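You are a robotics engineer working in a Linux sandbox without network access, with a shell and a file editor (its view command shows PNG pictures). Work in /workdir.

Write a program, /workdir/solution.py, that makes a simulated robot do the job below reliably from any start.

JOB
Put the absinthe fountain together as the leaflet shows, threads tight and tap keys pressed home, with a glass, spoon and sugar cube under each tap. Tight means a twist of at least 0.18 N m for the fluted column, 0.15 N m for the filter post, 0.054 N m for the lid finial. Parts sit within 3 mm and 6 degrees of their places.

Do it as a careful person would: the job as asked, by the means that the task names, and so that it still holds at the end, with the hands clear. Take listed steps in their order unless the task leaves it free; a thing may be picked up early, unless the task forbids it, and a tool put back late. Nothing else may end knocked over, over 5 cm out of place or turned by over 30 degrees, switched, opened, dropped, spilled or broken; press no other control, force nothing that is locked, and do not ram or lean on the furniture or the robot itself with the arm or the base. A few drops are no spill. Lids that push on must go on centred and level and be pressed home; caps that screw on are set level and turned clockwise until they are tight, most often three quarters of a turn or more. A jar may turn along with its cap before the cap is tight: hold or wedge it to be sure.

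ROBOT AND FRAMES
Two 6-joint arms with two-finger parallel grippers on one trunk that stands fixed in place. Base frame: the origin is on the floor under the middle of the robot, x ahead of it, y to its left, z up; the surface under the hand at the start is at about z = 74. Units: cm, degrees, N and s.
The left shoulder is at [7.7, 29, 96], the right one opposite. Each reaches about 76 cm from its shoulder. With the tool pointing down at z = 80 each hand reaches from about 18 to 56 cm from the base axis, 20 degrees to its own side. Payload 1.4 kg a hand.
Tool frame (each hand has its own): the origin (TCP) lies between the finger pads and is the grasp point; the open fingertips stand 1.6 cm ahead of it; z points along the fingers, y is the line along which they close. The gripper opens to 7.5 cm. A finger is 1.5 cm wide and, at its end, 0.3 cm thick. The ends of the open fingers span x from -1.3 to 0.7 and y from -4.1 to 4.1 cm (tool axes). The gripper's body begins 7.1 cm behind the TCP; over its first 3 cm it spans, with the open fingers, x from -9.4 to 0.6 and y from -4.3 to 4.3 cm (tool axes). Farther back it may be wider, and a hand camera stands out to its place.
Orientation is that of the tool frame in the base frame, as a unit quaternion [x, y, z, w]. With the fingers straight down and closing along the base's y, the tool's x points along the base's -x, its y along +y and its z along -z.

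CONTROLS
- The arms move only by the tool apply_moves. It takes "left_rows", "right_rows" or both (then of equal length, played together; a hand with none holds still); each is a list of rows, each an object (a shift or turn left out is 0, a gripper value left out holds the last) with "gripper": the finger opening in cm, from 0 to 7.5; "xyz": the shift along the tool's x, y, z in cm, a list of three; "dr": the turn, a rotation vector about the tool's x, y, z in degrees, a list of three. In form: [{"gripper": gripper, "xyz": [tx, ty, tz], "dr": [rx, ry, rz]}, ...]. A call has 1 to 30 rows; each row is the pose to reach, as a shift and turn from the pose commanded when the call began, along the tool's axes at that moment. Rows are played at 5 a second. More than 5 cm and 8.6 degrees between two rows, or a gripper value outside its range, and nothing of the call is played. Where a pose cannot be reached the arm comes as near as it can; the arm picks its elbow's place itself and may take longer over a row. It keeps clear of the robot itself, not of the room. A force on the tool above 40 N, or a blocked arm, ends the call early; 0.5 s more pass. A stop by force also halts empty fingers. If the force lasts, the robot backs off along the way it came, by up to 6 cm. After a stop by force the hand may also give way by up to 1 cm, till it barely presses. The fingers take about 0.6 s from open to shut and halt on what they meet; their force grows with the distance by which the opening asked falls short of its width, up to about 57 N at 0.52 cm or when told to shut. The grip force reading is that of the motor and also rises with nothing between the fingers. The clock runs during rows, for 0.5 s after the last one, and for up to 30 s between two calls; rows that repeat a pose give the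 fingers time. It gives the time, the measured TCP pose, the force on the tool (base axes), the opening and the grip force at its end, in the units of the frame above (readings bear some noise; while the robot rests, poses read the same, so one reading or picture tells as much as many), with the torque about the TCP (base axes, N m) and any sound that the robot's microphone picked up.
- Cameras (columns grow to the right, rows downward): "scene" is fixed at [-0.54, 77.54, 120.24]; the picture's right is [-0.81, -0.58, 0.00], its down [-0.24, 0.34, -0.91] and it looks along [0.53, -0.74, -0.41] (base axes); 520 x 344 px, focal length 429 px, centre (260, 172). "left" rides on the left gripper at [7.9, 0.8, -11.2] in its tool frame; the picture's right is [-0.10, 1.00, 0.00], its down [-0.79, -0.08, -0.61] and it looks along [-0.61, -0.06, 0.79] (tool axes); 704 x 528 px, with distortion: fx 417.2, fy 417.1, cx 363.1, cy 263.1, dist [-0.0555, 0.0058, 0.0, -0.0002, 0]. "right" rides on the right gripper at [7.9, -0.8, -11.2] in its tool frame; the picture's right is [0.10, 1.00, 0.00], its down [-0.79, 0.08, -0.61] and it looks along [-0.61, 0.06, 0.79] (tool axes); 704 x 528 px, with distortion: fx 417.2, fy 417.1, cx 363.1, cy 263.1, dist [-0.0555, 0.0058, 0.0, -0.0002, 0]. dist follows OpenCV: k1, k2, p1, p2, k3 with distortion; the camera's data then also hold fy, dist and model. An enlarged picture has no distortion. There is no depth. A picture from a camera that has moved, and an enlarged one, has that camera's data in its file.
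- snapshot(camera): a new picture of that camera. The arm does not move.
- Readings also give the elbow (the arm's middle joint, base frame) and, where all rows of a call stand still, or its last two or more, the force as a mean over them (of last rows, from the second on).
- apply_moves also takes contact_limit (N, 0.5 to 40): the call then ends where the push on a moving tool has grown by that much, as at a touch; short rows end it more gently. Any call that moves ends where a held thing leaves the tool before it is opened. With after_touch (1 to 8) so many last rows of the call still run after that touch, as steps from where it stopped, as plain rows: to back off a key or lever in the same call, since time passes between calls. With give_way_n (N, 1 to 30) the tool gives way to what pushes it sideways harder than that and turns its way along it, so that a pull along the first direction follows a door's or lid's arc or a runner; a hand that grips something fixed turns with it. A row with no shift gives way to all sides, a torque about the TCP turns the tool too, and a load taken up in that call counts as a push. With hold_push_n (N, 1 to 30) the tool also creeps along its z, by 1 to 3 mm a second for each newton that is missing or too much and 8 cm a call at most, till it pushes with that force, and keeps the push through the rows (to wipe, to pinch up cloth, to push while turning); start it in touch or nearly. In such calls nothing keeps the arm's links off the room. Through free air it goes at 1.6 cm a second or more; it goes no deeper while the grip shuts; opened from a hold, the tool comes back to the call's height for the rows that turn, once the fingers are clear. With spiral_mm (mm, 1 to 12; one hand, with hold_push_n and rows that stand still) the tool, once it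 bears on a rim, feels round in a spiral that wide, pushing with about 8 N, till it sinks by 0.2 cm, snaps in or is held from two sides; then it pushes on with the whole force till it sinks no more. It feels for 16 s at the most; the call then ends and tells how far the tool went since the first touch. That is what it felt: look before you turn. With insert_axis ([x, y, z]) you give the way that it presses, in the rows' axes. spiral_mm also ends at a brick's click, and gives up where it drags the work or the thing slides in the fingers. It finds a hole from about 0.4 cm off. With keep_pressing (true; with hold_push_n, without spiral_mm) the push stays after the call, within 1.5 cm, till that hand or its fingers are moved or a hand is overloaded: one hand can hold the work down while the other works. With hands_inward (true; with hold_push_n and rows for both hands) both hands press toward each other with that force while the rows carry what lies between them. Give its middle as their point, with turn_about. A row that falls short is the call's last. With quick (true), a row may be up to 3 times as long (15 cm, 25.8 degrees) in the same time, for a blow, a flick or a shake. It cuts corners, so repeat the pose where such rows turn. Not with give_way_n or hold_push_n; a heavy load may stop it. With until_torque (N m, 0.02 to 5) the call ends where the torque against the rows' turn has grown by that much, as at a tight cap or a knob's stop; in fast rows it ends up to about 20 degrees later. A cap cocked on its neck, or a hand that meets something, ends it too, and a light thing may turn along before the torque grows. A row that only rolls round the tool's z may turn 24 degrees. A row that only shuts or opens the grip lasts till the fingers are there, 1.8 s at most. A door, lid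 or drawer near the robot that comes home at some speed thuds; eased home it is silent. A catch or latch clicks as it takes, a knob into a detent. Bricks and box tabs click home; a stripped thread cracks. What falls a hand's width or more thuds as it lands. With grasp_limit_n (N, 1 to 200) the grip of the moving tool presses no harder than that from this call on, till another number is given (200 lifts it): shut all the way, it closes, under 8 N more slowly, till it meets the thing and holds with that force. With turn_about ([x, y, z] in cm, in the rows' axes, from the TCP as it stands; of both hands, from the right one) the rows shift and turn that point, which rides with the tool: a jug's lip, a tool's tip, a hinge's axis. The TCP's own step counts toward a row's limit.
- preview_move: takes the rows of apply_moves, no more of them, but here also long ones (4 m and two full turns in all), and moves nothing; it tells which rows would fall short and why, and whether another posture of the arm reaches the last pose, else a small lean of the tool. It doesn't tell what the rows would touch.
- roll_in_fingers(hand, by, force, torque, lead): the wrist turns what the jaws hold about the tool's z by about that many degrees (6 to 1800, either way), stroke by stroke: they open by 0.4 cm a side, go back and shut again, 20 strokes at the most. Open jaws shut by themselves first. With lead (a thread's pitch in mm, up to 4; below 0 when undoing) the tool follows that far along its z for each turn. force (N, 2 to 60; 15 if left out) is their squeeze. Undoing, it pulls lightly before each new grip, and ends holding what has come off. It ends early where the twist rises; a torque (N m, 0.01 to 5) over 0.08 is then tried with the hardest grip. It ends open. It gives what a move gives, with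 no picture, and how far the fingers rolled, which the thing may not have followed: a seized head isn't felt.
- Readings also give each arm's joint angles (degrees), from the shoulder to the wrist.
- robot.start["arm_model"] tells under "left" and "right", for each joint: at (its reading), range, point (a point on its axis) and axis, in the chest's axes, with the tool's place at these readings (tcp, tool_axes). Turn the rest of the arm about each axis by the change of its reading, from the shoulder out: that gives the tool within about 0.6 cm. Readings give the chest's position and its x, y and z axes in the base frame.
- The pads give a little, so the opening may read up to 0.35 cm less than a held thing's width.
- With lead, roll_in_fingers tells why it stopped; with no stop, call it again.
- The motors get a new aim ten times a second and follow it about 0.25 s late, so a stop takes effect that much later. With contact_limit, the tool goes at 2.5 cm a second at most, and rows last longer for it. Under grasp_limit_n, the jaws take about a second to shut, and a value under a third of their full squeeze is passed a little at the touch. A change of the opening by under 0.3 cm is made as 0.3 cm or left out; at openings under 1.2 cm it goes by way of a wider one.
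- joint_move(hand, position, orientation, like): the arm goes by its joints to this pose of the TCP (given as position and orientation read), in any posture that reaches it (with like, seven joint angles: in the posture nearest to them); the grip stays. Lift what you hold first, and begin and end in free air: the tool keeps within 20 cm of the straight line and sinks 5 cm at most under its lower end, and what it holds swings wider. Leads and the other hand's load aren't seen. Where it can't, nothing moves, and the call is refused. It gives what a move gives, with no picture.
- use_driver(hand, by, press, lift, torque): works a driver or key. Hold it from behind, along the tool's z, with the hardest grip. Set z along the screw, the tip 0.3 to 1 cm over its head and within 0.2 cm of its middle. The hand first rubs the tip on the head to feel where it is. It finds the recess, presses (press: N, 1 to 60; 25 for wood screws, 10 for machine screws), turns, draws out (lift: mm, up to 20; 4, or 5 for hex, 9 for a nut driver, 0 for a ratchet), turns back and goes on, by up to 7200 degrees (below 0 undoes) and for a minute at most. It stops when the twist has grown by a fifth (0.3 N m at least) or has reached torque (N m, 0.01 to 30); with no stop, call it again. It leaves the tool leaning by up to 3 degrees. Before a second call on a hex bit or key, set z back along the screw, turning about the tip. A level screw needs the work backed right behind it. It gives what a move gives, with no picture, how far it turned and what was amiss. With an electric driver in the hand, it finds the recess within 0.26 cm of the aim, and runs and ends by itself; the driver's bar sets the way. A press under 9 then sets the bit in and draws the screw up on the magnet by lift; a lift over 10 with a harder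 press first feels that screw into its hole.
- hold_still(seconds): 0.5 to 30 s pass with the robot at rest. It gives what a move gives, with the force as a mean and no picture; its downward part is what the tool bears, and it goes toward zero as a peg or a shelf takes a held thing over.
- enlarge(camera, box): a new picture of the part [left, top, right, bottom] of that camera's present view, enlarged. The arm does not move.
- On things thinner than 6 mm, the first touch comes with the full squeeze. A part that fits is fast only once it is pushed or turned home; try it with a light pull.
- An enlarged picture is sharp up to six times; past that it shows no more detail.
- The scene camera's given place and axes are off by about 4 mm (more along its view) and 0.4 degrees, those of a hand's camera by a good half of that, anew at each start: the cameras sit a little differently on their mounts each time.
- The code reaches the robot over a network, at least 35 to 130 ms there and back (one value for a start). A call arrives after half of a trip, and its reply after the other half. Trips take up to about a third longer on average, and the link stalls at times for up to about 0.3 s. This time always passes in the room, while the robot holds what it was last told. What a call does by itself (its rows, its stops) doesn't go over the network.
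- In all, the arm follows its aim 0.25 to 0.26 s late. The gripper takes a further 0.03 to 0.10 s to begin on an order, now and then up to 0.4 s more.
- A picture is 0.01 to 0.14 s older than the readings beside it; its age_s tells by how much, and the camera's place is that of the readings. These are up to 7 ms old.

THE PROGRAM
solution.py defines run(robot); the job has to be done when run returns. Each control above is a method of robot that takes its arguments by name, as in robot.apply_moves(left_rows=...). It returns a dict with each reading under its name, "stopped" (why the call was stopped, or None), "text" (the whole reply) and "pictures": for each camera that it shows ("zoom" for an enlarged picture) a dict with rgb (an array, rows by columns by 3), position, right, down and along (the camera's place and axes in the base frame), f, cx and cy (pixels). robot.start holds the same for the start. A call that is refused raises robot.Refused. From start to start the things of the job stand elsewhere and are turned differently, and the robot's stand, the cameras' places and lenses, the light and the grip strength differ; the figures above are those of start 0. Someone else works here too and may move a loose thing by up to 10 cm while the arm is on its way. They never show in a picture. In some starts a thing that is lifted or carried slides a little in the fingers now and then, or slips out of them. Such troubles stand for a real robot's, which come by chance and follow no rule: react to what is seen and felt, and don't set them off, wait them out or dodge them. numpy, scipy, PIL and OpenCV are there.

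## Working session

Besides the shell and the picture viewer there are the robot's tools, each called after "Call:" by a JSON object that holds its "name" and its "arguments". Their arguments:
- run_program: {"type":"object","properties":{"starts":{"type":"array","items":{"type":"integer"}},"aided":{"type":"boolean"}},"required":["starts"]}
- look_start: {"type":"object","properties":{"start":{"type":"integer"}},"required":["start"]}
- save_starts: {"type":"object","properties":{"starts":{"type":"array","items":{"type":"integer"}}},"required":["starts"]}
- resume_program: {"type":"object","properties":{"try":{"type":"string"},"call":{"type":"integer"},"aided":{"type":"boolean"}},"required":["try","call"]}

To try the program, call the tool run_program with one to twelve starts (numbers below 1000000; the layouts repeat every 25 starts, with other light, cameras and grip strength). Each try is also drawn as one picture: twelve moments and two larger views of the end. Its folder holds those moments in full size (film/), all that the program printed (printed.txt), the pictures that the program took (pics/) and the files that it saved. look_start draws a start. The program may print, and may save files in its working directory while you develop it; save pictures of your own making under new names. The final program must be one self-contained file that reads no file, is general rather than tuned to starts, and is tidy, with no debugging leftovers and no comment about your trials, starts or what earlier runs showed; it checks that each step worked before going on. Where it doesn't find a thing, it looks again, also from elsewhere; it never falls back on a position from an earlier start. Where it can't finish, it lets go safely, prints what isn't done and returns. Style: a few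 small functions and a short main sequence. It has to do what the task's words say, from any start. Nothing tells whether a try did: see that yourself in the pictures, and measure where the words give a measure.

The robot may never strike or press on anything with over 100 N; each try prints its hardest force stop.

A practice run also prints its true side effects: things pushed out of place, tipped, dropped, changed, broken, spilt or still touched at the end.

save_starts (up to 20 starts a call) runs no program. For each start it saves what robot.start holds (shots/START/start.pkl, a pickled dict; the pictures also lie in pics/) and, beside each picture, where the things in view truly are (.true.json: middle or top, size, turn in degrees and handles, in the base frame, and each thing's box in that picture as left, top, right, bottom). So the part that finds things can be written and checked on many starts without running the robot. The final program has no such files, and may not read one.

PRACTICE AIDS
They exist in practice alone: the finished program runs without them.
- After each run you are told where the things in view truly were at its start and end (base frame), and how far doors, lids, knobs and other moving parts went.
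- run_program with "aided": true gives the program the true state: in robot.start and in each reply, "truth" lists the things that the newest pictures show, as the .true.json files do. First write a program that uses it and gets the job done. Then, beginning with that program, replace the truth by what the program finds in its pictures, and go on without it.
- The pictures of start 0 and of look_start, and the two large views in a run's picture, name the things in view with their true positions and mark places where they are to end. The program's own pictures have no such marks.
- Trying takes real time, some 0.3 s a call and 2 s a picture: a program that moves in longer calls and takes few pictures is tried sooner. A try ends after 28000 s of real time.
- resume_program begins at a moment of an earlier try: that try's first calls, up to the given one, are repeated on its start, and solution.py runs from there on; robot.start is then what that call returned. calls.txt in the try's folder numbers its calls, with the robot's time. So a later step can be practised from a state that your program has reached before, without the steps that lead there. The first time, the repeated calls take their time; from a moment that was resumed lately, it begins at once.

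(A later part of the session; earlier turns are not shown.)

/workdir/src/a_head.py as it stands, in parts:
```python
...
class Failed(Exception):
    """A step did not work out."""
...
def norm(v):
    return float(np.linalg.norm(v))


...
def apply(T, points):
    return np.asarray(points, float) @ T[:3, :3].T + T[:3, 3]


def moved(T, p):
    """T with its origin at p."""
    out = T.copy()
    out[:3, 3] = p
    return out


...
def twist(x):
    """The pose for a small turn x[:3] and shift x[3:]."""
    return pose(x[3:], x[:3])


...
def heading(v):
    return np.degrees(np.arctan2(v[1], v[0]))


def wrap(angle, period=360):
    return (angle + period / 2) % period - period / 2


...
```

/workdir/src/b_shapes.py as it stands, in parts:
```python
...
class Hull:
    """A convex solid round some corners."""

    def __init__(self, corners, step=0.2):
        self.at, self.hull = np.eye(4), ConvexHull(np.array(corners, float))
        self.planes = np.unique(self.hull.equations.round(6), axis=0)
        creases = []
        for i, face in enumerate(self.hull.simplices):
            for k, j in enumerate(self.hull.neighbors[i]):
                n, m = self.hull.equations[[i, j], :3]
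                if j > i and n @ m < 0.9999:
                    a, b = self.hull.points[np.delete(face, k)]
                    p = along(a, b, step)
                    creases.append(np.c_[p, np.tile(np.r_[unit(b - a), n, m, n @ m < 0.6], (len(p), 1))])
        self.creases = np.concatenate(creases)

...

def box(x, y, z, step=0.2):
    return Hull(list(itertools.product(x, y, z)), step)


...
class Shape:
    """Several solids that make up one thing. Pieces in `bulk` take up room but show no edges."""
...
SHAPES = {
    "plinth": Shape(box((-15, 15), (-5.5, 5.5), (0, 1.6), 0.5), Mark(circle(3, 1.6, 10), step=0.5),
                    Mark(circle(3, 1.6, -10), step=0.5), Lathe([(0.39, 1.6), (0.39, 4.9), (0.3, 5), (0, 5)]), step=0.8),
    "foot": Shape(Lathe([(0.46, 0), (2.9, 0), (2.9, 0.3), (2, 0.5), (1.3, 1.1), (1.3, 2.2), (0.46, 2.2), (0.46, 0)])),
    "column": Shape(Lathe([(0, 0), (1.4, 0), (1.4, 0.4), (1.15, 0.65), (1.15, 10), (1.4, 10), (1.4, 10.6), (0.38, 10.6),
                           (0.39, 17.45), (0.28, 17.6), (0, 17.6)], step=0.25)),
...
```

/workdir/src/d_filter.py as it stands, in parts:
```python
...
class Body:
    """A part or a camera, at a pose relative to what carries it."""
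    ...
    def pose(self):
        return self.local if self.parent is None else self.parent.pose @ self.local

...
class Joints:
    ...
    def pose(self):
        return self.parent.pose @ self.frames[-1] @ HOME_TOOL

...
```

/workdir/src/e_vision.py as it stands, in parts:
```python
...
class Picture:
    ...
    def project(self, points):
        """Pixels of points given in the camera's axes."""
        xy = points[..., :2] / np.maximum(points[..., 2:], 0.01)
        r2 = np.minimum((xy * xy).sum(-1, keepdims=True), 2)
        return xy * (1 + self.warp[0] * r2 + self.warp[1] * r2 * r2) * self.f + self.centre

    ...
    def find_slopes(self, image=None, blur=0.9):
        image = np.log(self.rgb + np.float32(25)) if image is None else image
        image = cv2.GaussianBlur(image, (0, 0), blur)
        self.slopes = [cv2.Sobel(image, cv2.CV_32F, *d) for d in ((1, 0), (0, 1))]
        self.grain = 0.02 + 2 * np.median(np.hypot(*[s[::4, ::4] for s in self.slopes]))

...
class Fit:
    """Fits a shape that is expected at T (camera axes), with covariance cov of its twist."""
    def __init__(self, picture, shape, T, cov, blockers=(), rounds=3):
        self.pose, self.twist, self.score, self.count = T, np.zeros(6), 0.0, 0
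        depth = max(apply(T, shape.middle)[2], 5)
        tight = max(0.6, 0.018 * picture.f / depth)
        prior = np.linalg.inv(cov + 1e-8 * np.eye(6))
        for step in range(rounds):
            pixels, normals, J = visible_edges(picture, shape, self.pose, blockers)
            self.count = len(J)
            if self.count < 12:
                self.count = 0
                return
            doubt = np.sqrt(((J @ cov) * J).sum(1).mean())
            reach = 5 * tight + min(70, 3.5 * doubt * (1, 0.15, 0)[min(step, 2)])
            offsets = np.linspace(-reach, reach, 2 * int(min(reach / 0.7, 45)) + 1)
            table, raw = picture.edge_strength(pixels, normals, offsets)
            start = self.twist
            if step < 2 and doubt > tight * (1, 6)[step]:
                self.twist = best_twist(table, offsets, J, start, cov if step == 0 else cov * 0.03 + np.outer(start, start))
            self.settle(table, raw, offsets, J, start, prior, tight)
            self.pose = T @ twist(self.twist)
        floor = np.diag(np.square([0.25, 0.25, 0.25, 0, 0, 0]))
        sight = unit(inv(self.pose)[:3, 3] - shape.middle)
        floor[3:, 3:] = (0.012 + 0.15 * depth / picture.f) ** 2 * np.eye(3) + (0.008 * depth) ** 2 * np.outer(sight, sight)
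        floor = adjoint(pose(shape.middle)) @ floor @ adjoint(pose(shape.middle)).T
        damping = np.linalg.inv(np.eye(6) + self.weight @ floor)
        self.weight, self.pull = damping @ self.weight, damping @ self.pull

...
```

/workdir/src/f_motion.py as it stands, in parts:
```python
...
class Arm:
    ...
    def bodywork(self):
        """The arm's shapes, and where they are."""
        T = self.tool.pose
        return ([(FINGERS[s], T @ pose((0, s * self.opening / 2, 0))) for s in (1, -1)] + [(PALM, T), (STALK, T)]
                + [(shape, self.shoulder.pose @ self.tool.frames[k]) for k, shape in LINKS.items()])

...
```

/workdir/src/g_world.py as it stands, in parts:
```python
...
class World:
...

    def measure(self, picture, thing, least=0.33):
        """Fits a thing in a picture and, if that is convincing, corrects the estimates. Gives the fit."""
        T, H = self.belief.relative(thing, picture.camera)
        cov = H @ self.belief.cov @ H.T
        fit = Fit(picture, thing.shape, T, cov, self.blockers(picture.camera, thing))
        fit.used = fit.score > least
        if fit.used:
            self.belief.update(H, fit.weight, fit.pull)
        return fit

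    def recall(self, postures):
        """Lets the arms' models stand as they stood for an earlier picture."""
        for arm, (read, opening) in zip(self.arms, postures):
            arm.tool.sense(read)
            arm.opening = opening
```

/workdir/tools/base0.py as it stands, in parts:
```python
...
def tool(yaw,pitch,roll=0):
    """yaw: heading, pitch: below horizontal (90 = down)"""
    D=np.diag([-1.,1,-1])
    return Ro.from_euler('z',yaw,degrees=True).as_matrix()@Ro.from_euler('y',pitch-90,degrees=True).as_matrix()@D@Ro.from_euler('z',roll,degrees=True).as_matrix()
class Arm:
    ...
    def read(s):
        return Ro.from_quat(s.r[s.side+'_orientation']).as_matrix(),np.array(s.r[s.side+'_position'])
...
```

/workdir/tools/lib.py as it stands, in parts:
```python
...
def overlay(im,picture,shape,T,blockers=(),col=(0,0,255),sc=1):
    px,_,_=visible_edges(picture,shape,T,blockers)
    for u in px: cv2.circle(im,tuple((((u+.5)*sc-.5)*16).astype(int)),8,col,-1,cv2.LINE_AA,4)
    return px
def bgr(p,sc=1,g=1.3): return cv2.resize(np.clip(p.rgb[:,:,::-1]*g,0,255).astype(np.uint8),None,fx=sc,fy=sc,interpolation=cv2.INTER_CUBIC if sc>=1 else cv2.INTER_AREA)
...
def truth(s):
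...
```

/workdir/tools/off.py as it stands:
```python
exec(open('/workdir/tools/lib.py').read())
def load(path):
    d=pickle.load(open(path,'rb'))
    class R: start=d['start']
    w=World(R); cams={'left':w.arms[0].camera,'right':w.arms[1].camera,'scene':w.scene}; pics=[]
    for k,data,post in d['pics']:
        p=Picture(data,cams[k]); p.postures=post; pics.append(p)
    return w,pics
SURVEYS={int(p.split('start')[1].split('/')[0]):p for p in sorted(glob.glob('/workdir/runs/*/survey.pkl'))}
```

View /workdir/tmp/a.png

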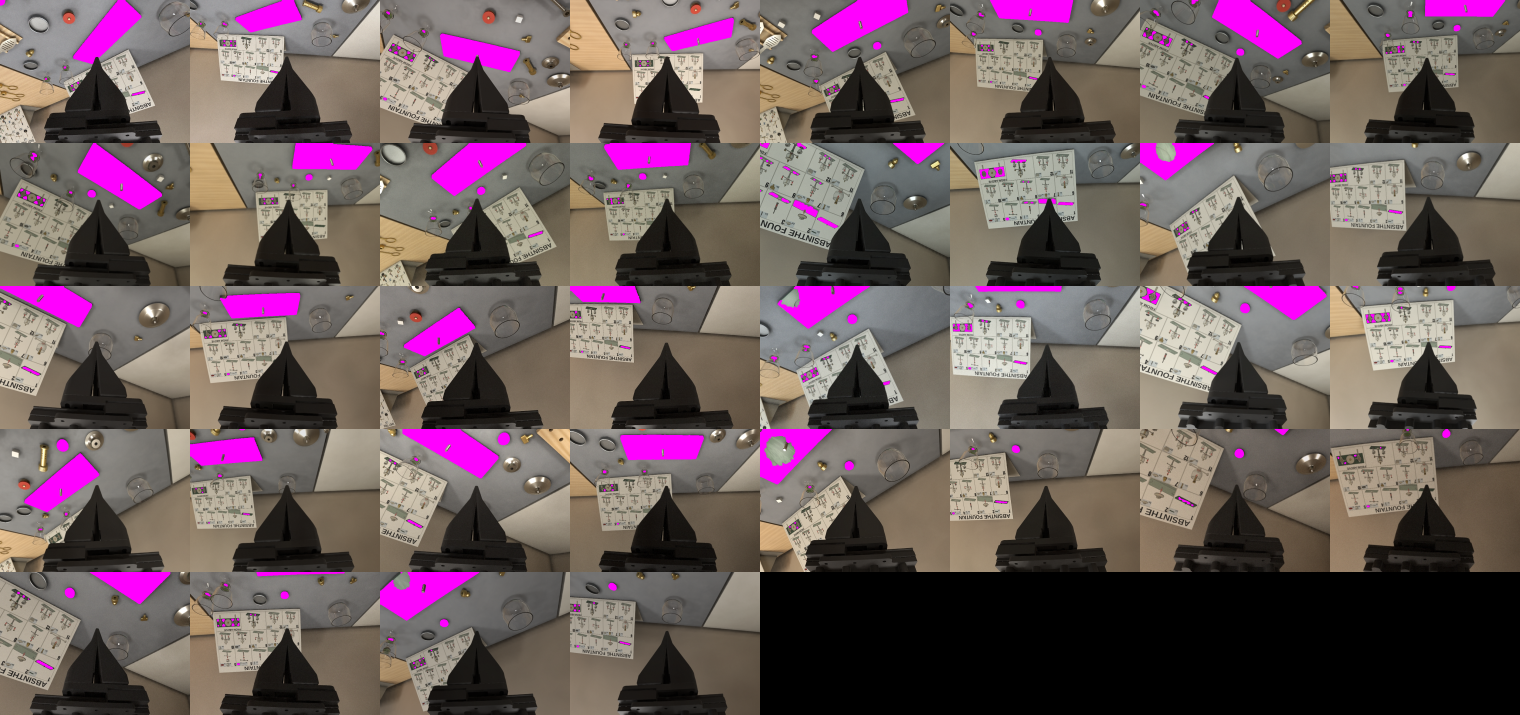

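```bash
cd /workdir; cat > src/h_find.py <<'EOF'


# ---------------------------------------------------------------- finding the things

CELL = 0.2
AREA = np.array([[12.0, -62.0], [90.0, 56.0]])


def table_grid(area, cell, z):
    """The middles of the cells that cover an area of the table, at a height over it."""
    x, y = np.meshgrid(*(np.arange(a, b, cell) for a, b in area.T), indexing="ij")
    return np.stack([x, y, np.full_like(x, TABLE + z)], -1)


def sample(picture, image, points):
    """An image's values where points of the room show in the picture, and whether they show there."""
    seen = apply(inv(picture.pose), points)
    at = picture.project(seen).astype(np.float32)
    shown = (seen[..., 2] > 3) & (cv2.remap(picture.free, at, None, cv2.INTER_NEAREST) > 0)
    return cv2.remap(image, at, None, cv2.INTER_LINEAR), shown


def largest(mask):
    count, labels, stats, _ = cv2.connectedComponentsWithStats(mask.astype(np.uint8))
    return labels == (1 + np.argmax(stats[1:, cv2.CC_STAT_AREA]) if count > 1 else -1)


def marble(picture):
    """The largest green patch."""
    r, g, b = cv2.blur(picture.rgb, (3, 3)).astype(np.float32).transpose(2, 0, 1) + 4
    green = ((g > 1.1 * r) & (g > 1.04 * b) & (g * g > 1.22 * r * b)).astype(np.uint8)
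    patch = largest(cv2.morphologyEx(green, cv2.MORPH_OPEN, np.ones((5, 5))))
    out = np.zeros(green.shape, np.float32)
    if patch.sum() > 1500:
        cv2.fillConvexPoly(out, cv2.convexHull(np.argwhere(patch)[:, ::-1]), 1)
    return out


def find_plinth(world, pictures):
    """Finds the plinth by its colour, and lets its outline give a first idea of the arms' errors."""
    cells, masks = table_grid(AREA, 1, 1.6), [marble(p) for p in pictures]
    green, shown = np.swapaxes([sample(p, m, cells) for p, m in zip(pictures, masks)], 0, 1)
    share = (green * shown).sum(0) / (shown.sum(0) + 2)
    patch = cells[largest(share > 0.45 * share.max())][:, :2]
    if len(patch) < 100:
        raise Failed("found no plinth")
    yaw = heading(np.linalg.eigh(np.cov(patch.T))[1][:, 1])
    plinth = Body(world.belief, "plinth", pose((*patch.mean(0), TABLE), (0, 0, yaw)), [0, 0, 6, 3, 3, 0])
    outline = Shape(SHAPES["plinth"].pieces[0], step=2)
    for picture, mask in sorted(zip(pictures, masks), key=lambda x: -x[1].sum() * x[0].pose[2, 3] ** 2):
        if mask.any():
            world.recall(picture.postures)
            picture.find_slopes(mask, 2)
            world.measure(picture, plinth, shape=outline, least=0.25)
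            picture.slopes = None
    return plinth
EOF
python3 - <<'EOF'
s=open('/workdir/src/g_world.py').read()
s=s.replace("def measure(self, picture, thing, least=0.33):","def measure(self, picture, thing, least=0.33, shape=None):").replace("Fit(picture, thing.shape, T","Fit(picture, shape or thing.shape, T")
s+='''
    def place(self, picture):
        """Notes where a picture was taken from, and which of it the arms leave free."""
        self.recall(picture.postures)
        picture.pose, picture.free = picture.camera.pose, np.ones(picture.size[::-1], np.uint8)
        for arm in self.arms:
            for shape, T in arm.bodywork()[:3 if arm.camera is picture.camera else None]:
                for solid in shape.solids:
                    corners = apply(inv(picture.pose) @ T, solid.hull.points)
                    if corners[:, 2].min() > 0.5:
                        outline = cv2.convexHull(picture.project(corners).astype(np.int32))
                        cv2.fillConvexPoly(picture.free, outline, 0)
        picture.free = cv2.erode(picture.free, np.ones((13, 13)), borderValue=0)
'''
open('/workdir/src/g_world.py','w').write(s)
s=open('/workdir/src/e_vision.py').read()
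s=s.replace("min(70, 3.5 * doubt","min(110, 3.5 * doubt")
open('/workdir/src/e_vision.py','w').write(s)
EOF
cat > tmp/boot.py <<'EOF'
exec(open('/workdir/tools/off.py').read())
out=[]
for s,path in SURVEYS.items():
    w,pics=load(path); t=time.time()
    for p in pics: w.place(p)
    pl=find_plinth(w,pics[:20]); w.things.append(pl); P=[T for k,T in truth(s%25) if k=='plinth'][0]
    print(s,pl.position-P[:3,3],wrap(heading(pl.pose[:3,0])-heading(P[:3,0]),180).round(1),*[a.tool.offsets for a in w.arms],round(time.time()-t,1))
    sc=[]
    for p in pics:
        w.recall(p.postures); f=w.measure(p,pl); sc.append(f'{f.score*100:.0f}/{norm(f.twist[3:]):.1f}' if f.count>40 else '')
    print('   ',*sc); print('   ',*[a.tool.offsets for a in w.arms],np.sqrt(np.diag(w.belief.cov)[w.arms[0].tool.slots[:6]]))
    for p in pics: w.place(p)
    if s in(4,13):
      for p in pics[:20:5]:
        im=bgr(p); im[p.free==0]//=2; im[p.free==0,0]+=90
        for k,T in truth(s%25): overlay(im,p,SHAPES[k],inv(p.pose)@moved(np.eye(4),pl.position-P[:3,3])@T)
        out.append(cv2.resize(im,None,fx=.55,fy=.55,interpolation=cv2.INTER_AREA))
cv2.imwrite('tmp/a.png',np.vstack([np.hstack(out[:4]),np.hstack(out[4:])]))
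EOF
python3 tmp/boot.py
```

```text
8 [-4.32 -1.68  0.  ] 0.6 [ 0.47 -0.78 -1.01  1.25  1.11  0.6 ] [-0.68  0.12 -0.17  9.82  0.09 -1.63] 0.3
    38/0.3 25/0.3 27/0.2 43/0.3 29/0.3 29/0.3     41/0.3 41/0.3 53/0.1 39/0.8 36/1.0 25/0.3     52/3.5
    [ 0.83 -0.78 -1.03  1.11  1.15  0.34] [-0.58  0.14  0.    7.97  0.37 -0.82] [0.47 0.41 0.44 0.46 0.21 0.44]
0 [-2.19  0.03  0.  ] 1.4 [ 0.79  0.99 -0.23  3.14  3.28 -2.04] [ 0.38 -0.53 -0.02  2.43 -2.85 -2.64] 0.2
    63/0.2 67/0.1 67/0.2 66/0.2 59/0.2 59/0.4   71/0.1  47/0.5 50/0.3 58/0.2 41/0.2 50/0.5 42/0.2  55/0.2   62/1.9
    [ 0.83  1.02 -0.42  3.38  3.   -2.51] [-0.03 -0.42 -0.06  2.2  -2.73 -2.58] [0.45 0.33 0.34 0.37 0.1  0.27]
1 [-3.64  0.14  0.  ] 0.3 [-0.33 -0.09 -0.68 -1.42 -0.64 -2.36] [-0.53  0.51 -0.89  0.55 -2.75 -0.69] 0.3
    44/0.3 50/0.3 57/0.2 39/0.3 39/0.1 42/0.1 41/0.2 42/0.1 39/0.3 45/0.2 39/0.5 43/0.3 45/0.1 43/0.4 34/0.3 12/0.3   12/0.7  59/3.3
    [-0.5  -0.01 -1.17 -1.31 -0.27 -2.29] [-0.24  0.57 -1.32  0.82 -2.69 -0.75] [0.45 0.36 0.42 0.48 0.22 0.32]
13 [-2.99  0.44  0.  ] -0.6 [ 0.74  0.11 -0.17  3.96  2.2  -3.44] [ 0.71  1.14 -0.41  4.15 -0.56  0.2 ] 0.3
    71/0.2 68/0.3 71/0.3 73/0.2 70/0.2 72/0.2     57/0.3 40/0.1 37/0.2 53/0.1 44/0.5 42/0.1 45/0.2 56/0.3 54/0.4 53/0.2 59/3.0
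    [ 0.69  0.07 -0.14  4.05  2.27 -3.23] [ 0.62  0.91  0.22  3.7  -0.63 -0.02] [0.45 0.32 0.39 0.41 0.13 0.31]
15 [-0.09 -0.18  0.  ] -0.7 [ 0.05  0.19 -0.05  0.56  0.13  1.17] [-0.18  0.03 -0.07  3.3  -0.35  0.97] 0.2
    65/0.2 68/0.1 63/0.1 65/0.2 61/0.1 61/0.1   71/0.0 56/0.2 66/0.1 70/0.2 69/0.2  78/0.1    70/0.2 76/0.3 64/1.0
    [-0.05  0.17  0.07  0.46  0.1   1.21] [-0.1  -0.02 -0.28  3.49 -0.38  1.07] [0.45 0.28 0.35 0.38 0.12 0.27]
34 [-1.67 -0.76  0.  ] 0.4 [-0.09 -0.17 -1.11  2.81 -2.7  -0.77] [ 0.4   0.47 -0.46  0.01  1.26 -0.98] 0.2
    37/0.3 42/0.3 49/0.6 43/0.5 35/0.1 41/0.3   27/0.1  62/0.1 68/0.2 67/0.1 62/0.1 59/0.2 57/0.2   74/0.2  58/1.6
    [ 0.03 -0.12 -1.23  2.67 -2.81 -0.83] [ 0.18  0.53 -0.44 -0.16  1.26 -0.97] [0.45 0.31 0.35 0.39 0.11 0.29]
4 [-1.02  0.05  0.  ] -0.1 [ 0.09 -0.57 -0.39  2.94 -1.34 -0.02] [ 0.31 -0.19 -0.13 -1.83  0.87 -1.61] 0.2
    73/0.1 68/0.1 65/0.2      68/0.1 55/0.1 61/0.2 52/0.3 64/0.1  69/0.2    62/0.1 57/0.2 61/0.5
    [-0.31 -0.2  -0.4   2.5  -1.27 -0.04] [ 0.49  0.03 -0.16 -2.17  0.9  -1.75] [0.44 0.29 0.37 0.38 0.12 0.27]
42 [-0.28  2.    0.  ] 2.3 [-0.87  0.26 -1.01  3.53  0.15 -0.33] [ 0.81 -0.34 -0.75 -2.99 -0.3  -1.72] 0.2
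    40/0.2 54/0.4 56/0.3 62/0.1 55/0.1 55/0.1   59/0.1 65/0.1 60/0.4 52/0.5 61/0.4  76/0.3    44/0.1 53/0.4 63/1.4
    [-0.38  0.18 -1.01  3.45  0.22 -0.26] [ 0.02 -0.56 -1.   -2.73 -0.27 -1.35] [0.44 0.3  0.34 0.36 0.11 0.27]
6 [-2.32  1.52  0.  ] 1.5 [-0.24 -0.53 -0.49  3.26  2.42 -5.63] [ 0.94 -0.77 -0.35 -2.99  0.07  0.91] 0.2
    62/0.2 67/0.4 70/0.2      61/0.1 58/0.1  60/0.9 61/0.4      63/0.2 51/0.2 62/3.7
    [-0.05 -0.5  -0.13  3.01  2.52 -5.59] [ 0.75 -0.45 -0.21 -3.16  0.08  1.03] [0.44 0.3  0.36 0.38 0.13 0.28]
```

View /workdir/tmp/a.png

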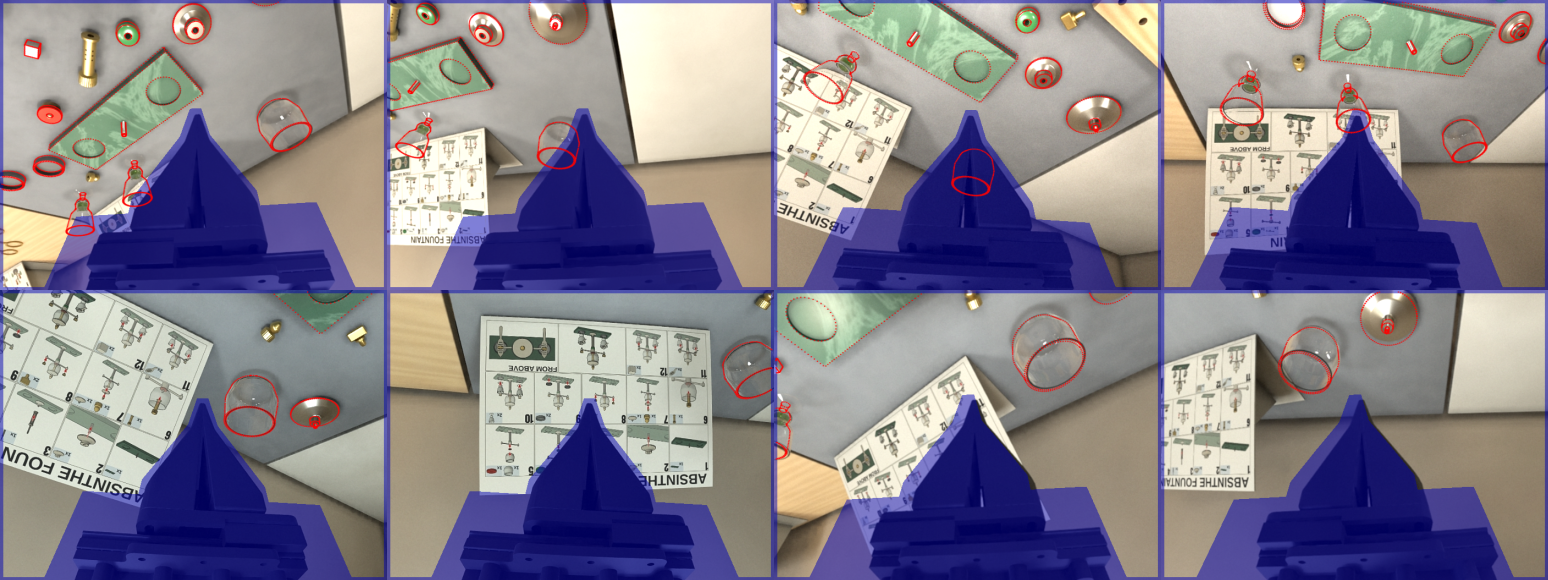

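```bash
cd /workdir; python3 - <<'EOF'
s=open('/workdir/src/b_shapes.py').read()
s=s.replace('''    """A convex solid round some corners."""

    def __init__(self, corners, step=0.2):''','''    """A convex solid round some corners. Without `sharp`, only its outline shows."""

    def __init__(self, corners, step=0.2, sharp=True):''').replace("n, m, n @ m < 0.6]","n, m, sharp and n @ m < 0.6]")
s=s.replace('''def box(x, y, z, step=0.2):
    return Hull(list(itertools.product(x, y, z)), step)''','''def box(x, y, z, step=0.2, sharp=True):
    return Hull(list(itertools.product(x, y, z)), step, sharp)''')
open('/workdir/src/b_shapes.py','w').write(s)
s=open('/workdir/src/h_find.py').read()
s=s.replace('Shape(SHAPES["plinth"].pieces[0], step=2)','Shape(box((-15, 15), (-5.5, 5.5), (0, 1.6), 0.5, sharp=False), step=2)')
open('/workdir/src/h_find.py','w').write(s)
EOF
sed -i 's/if s in(4,13):/if s in(8,1):/; s/pics\[:20:5\]/pics[:20:5]/' tmp/boot.py; python3 tmp/boot.py | cut -c1-190
```

```text
8 [ 0.79 -0.44  0.  ] -0.5 [ 0.55 -0.12 -0.41 -3.03  2.2  -0.56] [-0.09  0.26 -0.03  5.52  1.32  0.37] 0.2
    66/0.5 66/0.1 64/0.1 71/0.3 69/0.2 66/0.3     71/0.3 70/0.2 71/0.2 69/0.2 70/0.3 69/0.2     62/0.9
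    [ 0.33 -0.07 -0.24 -3.15  2.31 -0.5 ] [ 0.13  0.45 -0.28  5.63  1.34  0.38] [0.44 0.34 0.38 0.41 0.14 0.31]
0 [-1.11  0.86  0.  ] 0.9 [ 0.24  0.19 -0.05  3.24  3.11 -2.74] [ 0.16 -0.29  0.05  1.82 -2.76 -2.79] 0.2
    63/0.1 67/0.1 68/0.1 67/0.1 59/0.1 60/0.1   73/0.0  61/0.2 62/0.1 68/0.1 59/0.1 68/0.1 61/0.1  63/0.2   62/1.3
    [ 0.45  0.27 -0.12  3.2   3.04 -2.79] [-0.12 -0.28  0.02  1.83 -2.71 -2.71] [0.45 0.32 0.33 0.36 0.09 0.27]
1 [0.7  0.59 0.  ] 1.0 [ 0.21 -0.72  0.01 -4.29  1.79 -1.32] [-0.07 -0.06  0.18 -0.33 -2.69 -0.24] 0.3
    72/0.0 70/0.1 66/0.2 65/0.1 69/0.2 70/0.3 77/0.1 70/0.1 61/0.0 76/0.0 69/0.2 65/0.2 68/0.2 62/0.3 65/0.2 67/0.1   86/0.1  60/1.2
    [ 0.45 -0.64 -0.07 -4.23  1.87 -1.25] [-0.35  0.1   0.26 -0.6  -2.75 -0.37] [0.45 0.27 0.39 0.41 0.12 0.29]
13 [-1.36  0.73  0.  ] 0.4 [ 0.41  0.11 -0.17  3.97  2.33 -3.23] [ 0.41 -0.07  0.    3.76 -0.54 -0.8 ] 0.2
    71/0.3 68/0.2 70/0.2 73/0.3 70/0.2 72/0.2     68/0.1 71/0.2 70/0.1 67/0.2 61/0.1 57/0.1 60/0.1 70/0.3 66/0.1 64/0.2 60/1.3
    [ 0.51  0.09 -0.16  4.07  2.32 -3.14] [ 0.32 -0.17 -0.09  3.89 -0.51 -0.68] [0.46 0.32 0.38 0.41 0.12 0.3 ]
15 [-0.59 -0.13  0.  ] -0.6 [ 0.04  0.2  -0.04  0.55  0.14  1.19] [-0.11  0.06  0.02  3.32 -0.37  1.03] 0.2
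    65/0.1 68/0.1 63/0.1 65/0.2 61/0.2 62/0.1   71/0.0 56/0.2 66/0.1 69/0.2 69/0.2  78/0.1    70/0.2 75/0.3 64/1.3
    [-0.05  0.18  0.08  0.45  0.11  1.22] [-0.07  0.04 -0.23  3.47 -0.37  1.11] [0.45 0.28 0.35 0.38 0.12 0.27]
34 [ 0.07 -0.41  0.  ] -0.1 [ 0.01  0.04 -0.2   0.63 -1.68  0.91] [ 0.1   0.44 -0.43 -0.    1.22 -1.07] 0.2
    72/0.0 68/0.1 68/0.1 67/0.1 74/0.1 69/0.2   71/0.1  63/0.1 68/0.2 67/0.1 62/0.1 59/0.1 57/0.2   75/0.2  58/1.2
    [-0.07  0.24 -0.12  0.4  -1.63  1.06] [ 0.17  0.52 -0.46 -0.13  1.23 -1.02] [0.45 0.28 0.35 0.38 0.1  0.27]
4 [-0.29 -0.16  0.  ] -0.0 [ 0.05  0.14 -0.08  2.07 -1.21  0.28] [ 0.25 -0.06 -0.   -2.03  0.81 -1.69] 0.2
    73/0.1 69/0.1 66/0.2      68/0.2 54/0.1 63/0.2 63/0.1 67/0.1  67/0.3    65/0.1 52/0.1 61/0.6
    [-0.14  0.25  0.03  1.85 -1.18  0.33] [ 0.36  0.05 -0.05 -2.26  0.84 -1.77] [0.44 0.29 0.37 0.38 0.12 0.27]
42 [-0.7   0.62  0.  ] 0.8 [-0.23  0.3  -0.48  2.78  0.23  0.05] [ 0.43 -0.41 -0.56 -3.66  0.19 -0.52] 0.2
    51/0.1 64/0.3 61/0.1 61/0.1 59/0.2 56/0.1   59/0.1 66/0.3 69/0.3 70/0.2 64/0.1  77/0.2    67/0.2 64/0.3 63/0.8
    [-0.09  0.32 -0.67  3.01  0.25  0.07] [ 0.24 -0.36 -0.55 -3.69  0.23 -0.41] [0.44 0.28 0.32 0.34 0.1  0.26]
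6 [-0.14  1.5   0.  ] 1.4 [-0.12 -0.08  0.17  2.6   2.71 -5.5 ] [ 0.82 -0.7  -0.37 -3.11 -0.02  0.89] 0.2
    61/0.2 67/0.3 72/0.1      60/0.1 55/0.2  60/0.9 61/0.4      62/0.2 51/0.3 62/1.6
    [ 0.1  -0.19  0.19  2.63  2.66 -5.49] [ 0.56 -0.48 -0.2  -3.24 -0.02  0.94] [0.44 0.29 0.35 0.38 0.13 0.28]
```

```bash
cd /workdir; cat >> src/h_find.py <<'EOF'


def calibrate(world, pictures):
    """Finds the plinth, and by it the errors of the arms and cameras."""
    for picture in pictures:
        world.place(picture)
    plinth = find_plinth(world, pictures)
    return plinth


class TopView:
    """What several pictures agree on, as seen from above at some height over the table."""

    def __init__(self, pictures, area):
        self.pictures, self.area, self.layers = pictures, area, {}

    def gather(self, z, feature):
        """The weighted mean over the pictures of some feature of their views of a level plane."""
        cells = table_grid(self.area, CELL, z)
        total, weights = None, np.full(cells.shape[:2], 0.4, np.float32)
        for picture in self.pictures:
            eye = picture.pose[:3, 3]
            part = tuple(slice(*np.clip((eye[k] + np.array([-52, 52]) - self.area[0, k]) / CELL, 0, None).astype(int)) for k in (0, 1))
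            if min(cells[part].shape[:2]) < 3:
                continue
            image, shown = sample(picture, picture.soft, cells[part])
            far = np.linalg.norm(cells[part] - eye, axis=-1)
            weight = (shown * np.minimum(1, 42 / far) ** 2 * np.clip(((eye[2] - TABLE - z) / far - 0.35) / 0.3, 0, 1)).astype(np.float32)
            value = feature(image) * weight[..., None]
            total = np.zeros(cells.shape[:2] + value.shape[2:], np.float32) if total is None else total
            total[part] += value
            weights[part] += weight
        return total / weights[..., None]

    def edges(self, z):
        if z not in self.layers:
            self.layers[z] = self.gather(z, edge_field)
        return self.layers[z]


def edge_field(image):
    """How clear an edge is at each place, as a vector at twice its normal's angle."""
    gx, gy = (cv2.Sobel(image, cv2.CV_32F, *d) for d in ((0, 1), (1, 0)))
    xx, yy, xy = (np.einsum("ijk,ijk->ij", a, b) for a, b in ((gx, gx), (gy, gy), (gx, gy)))
    return np.dstack([xx - yy, 2 * xy]) / (xx + yy + 0.25)[..., None]
EOF
cat > tools/cal.py <<'EOF'
exec(open('/workdir/tools/off.py').read())
def ready(s):
    w,pics=load(SURVEYS[s])
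    for p in pics: w.place(p)
    pl=find_plinth(w,pics[:20]); w.things.append(pl)
    for p in pics: w.recall(p.postures); w.measure(p,pl); w.place(p)
    for p in pics: w.place(p); p.soft=cv2.GaussianBlur(np.log(p.rgb+np.float32(25)),(0,0),.8)
    return w,pics,pl
EOF
cat > tmp/top.py <<'EOF'
exec(open('/workdir/tools/cal.py').read())
out=[]
for s in (1,15):
    w,pics,pl=ready(s); V=TopView(pics[:20],AREA); t=time.time()
    rgb=V.gather(1.2,lambda im:np.exp(im)-25)[:,:,::-1]; row=[np.clip(rgb*1.4,0,255)]
    for z in (1.4,10.4): row.append(np.repeat(np.clip(np.linalg.norm(V.edges(z),axis=-1)*330,0,255)[...,None],3,2))
    print(time.time()-t); out.append(np.hstack([r[::-1,::-1][:,30:550] for r in row]))
cv2.imwrite('tmp/a.png',np.vstack(out))
EOF
python3 tmp/top.py
```

```text
0.8855748176574707
0.7791247367858887[ WARN:0@3.220] global loadsave.cpp:1063 imwrite_ Unsupported depth image for selected encoder is fallbacked to CV_8U.
```

View /workdir/tmp/a.png

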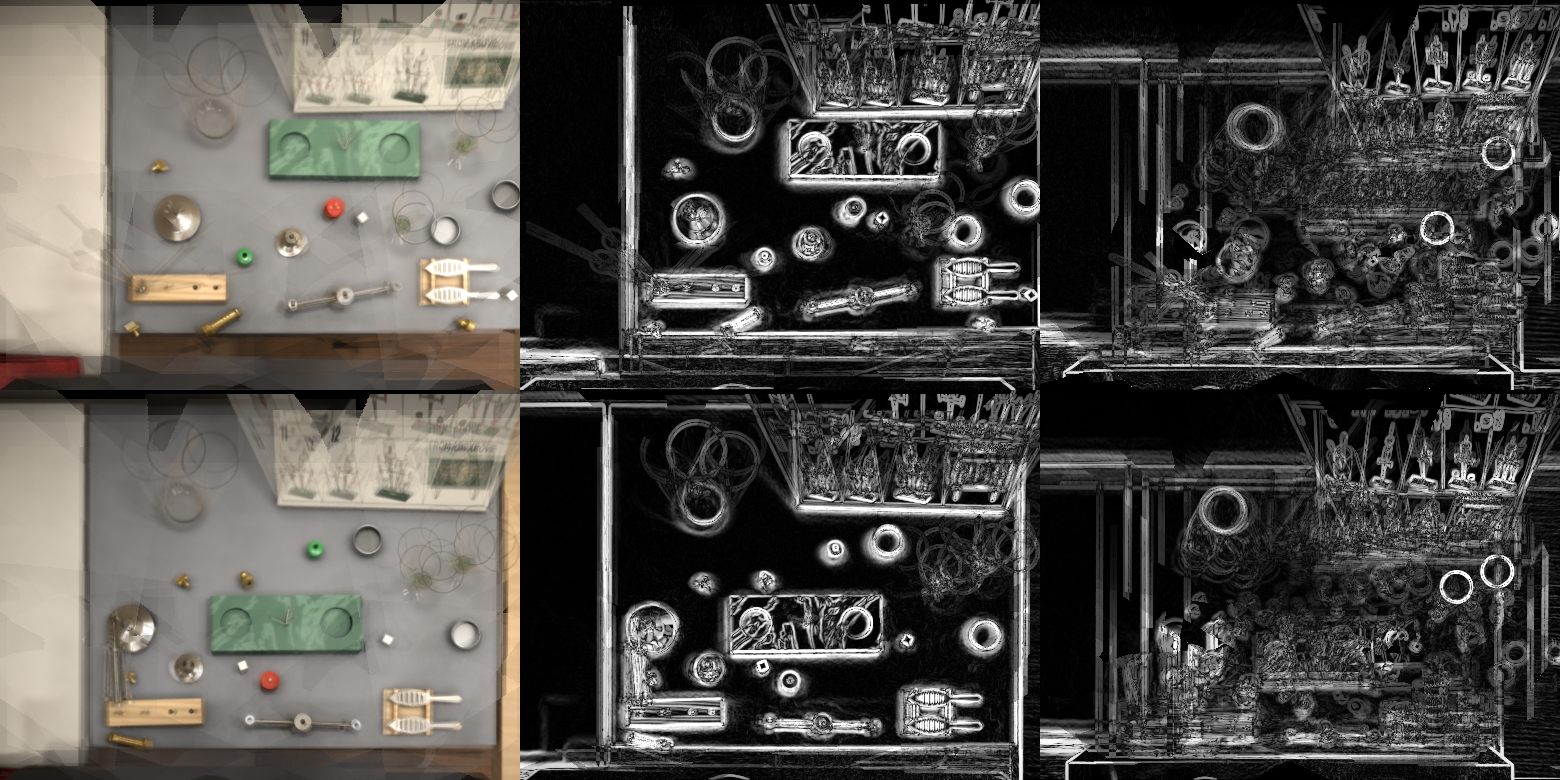

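```bash
cd /workdir; ls; ls src tools runs; wc -l src/*.py tools/*.py
```

```text
pics
runs
shots
solution.py
src
start0
tmp
tools
runs:
002_start0
003_start0
004_start13
004_start2
005_start0
006_start0
007_start0
008_start0
009_start0
010_start4
010_start8
011_start0
011_start1
011_start13
011_start15
011_start34
011_start4
011_start42
011_start6

src:
a_head.py
b_shapes.py
c_arm.py
d_filter.py
e_vision.py
f_motion.py
g_world.py
h_find.py

tools:
__pycache__
align.py
ba.py
ba2.py
base0.py
build.py
cal.py
camfit.py
geo0.py
kfit.py
kfit2.py
kin0.py
lib.py
mont.py
nav0.py
off.py
rec.py
rect.py
  105 src/a_head.py
  205 src/b_shapes.py
  106 src/c_arm.py
  117 src/d_filter.py
  125 src/e_vision.py
  213 src/f_motion.py
   89 src/g_world.py
  101 src/h_find.py
   37 tools/align.py
   32 tools/ba.py
   58 tools/ba2.py
   40 tools/base0.py
    7 tools/build.py
    8 tools/cal.py
   43 tools/camfit.py
   14 tools/geo0.py
   70 tools/kfit.py
   41 tools/kfit2.py
   25 tools/kin0.py
   28 tools/lib.py
   15 tools/mont.py
   14 tools/nav0.py
    9 tools/off.py
    8 tools/rec.py
   35 tools/rect.py
 1545 total
```

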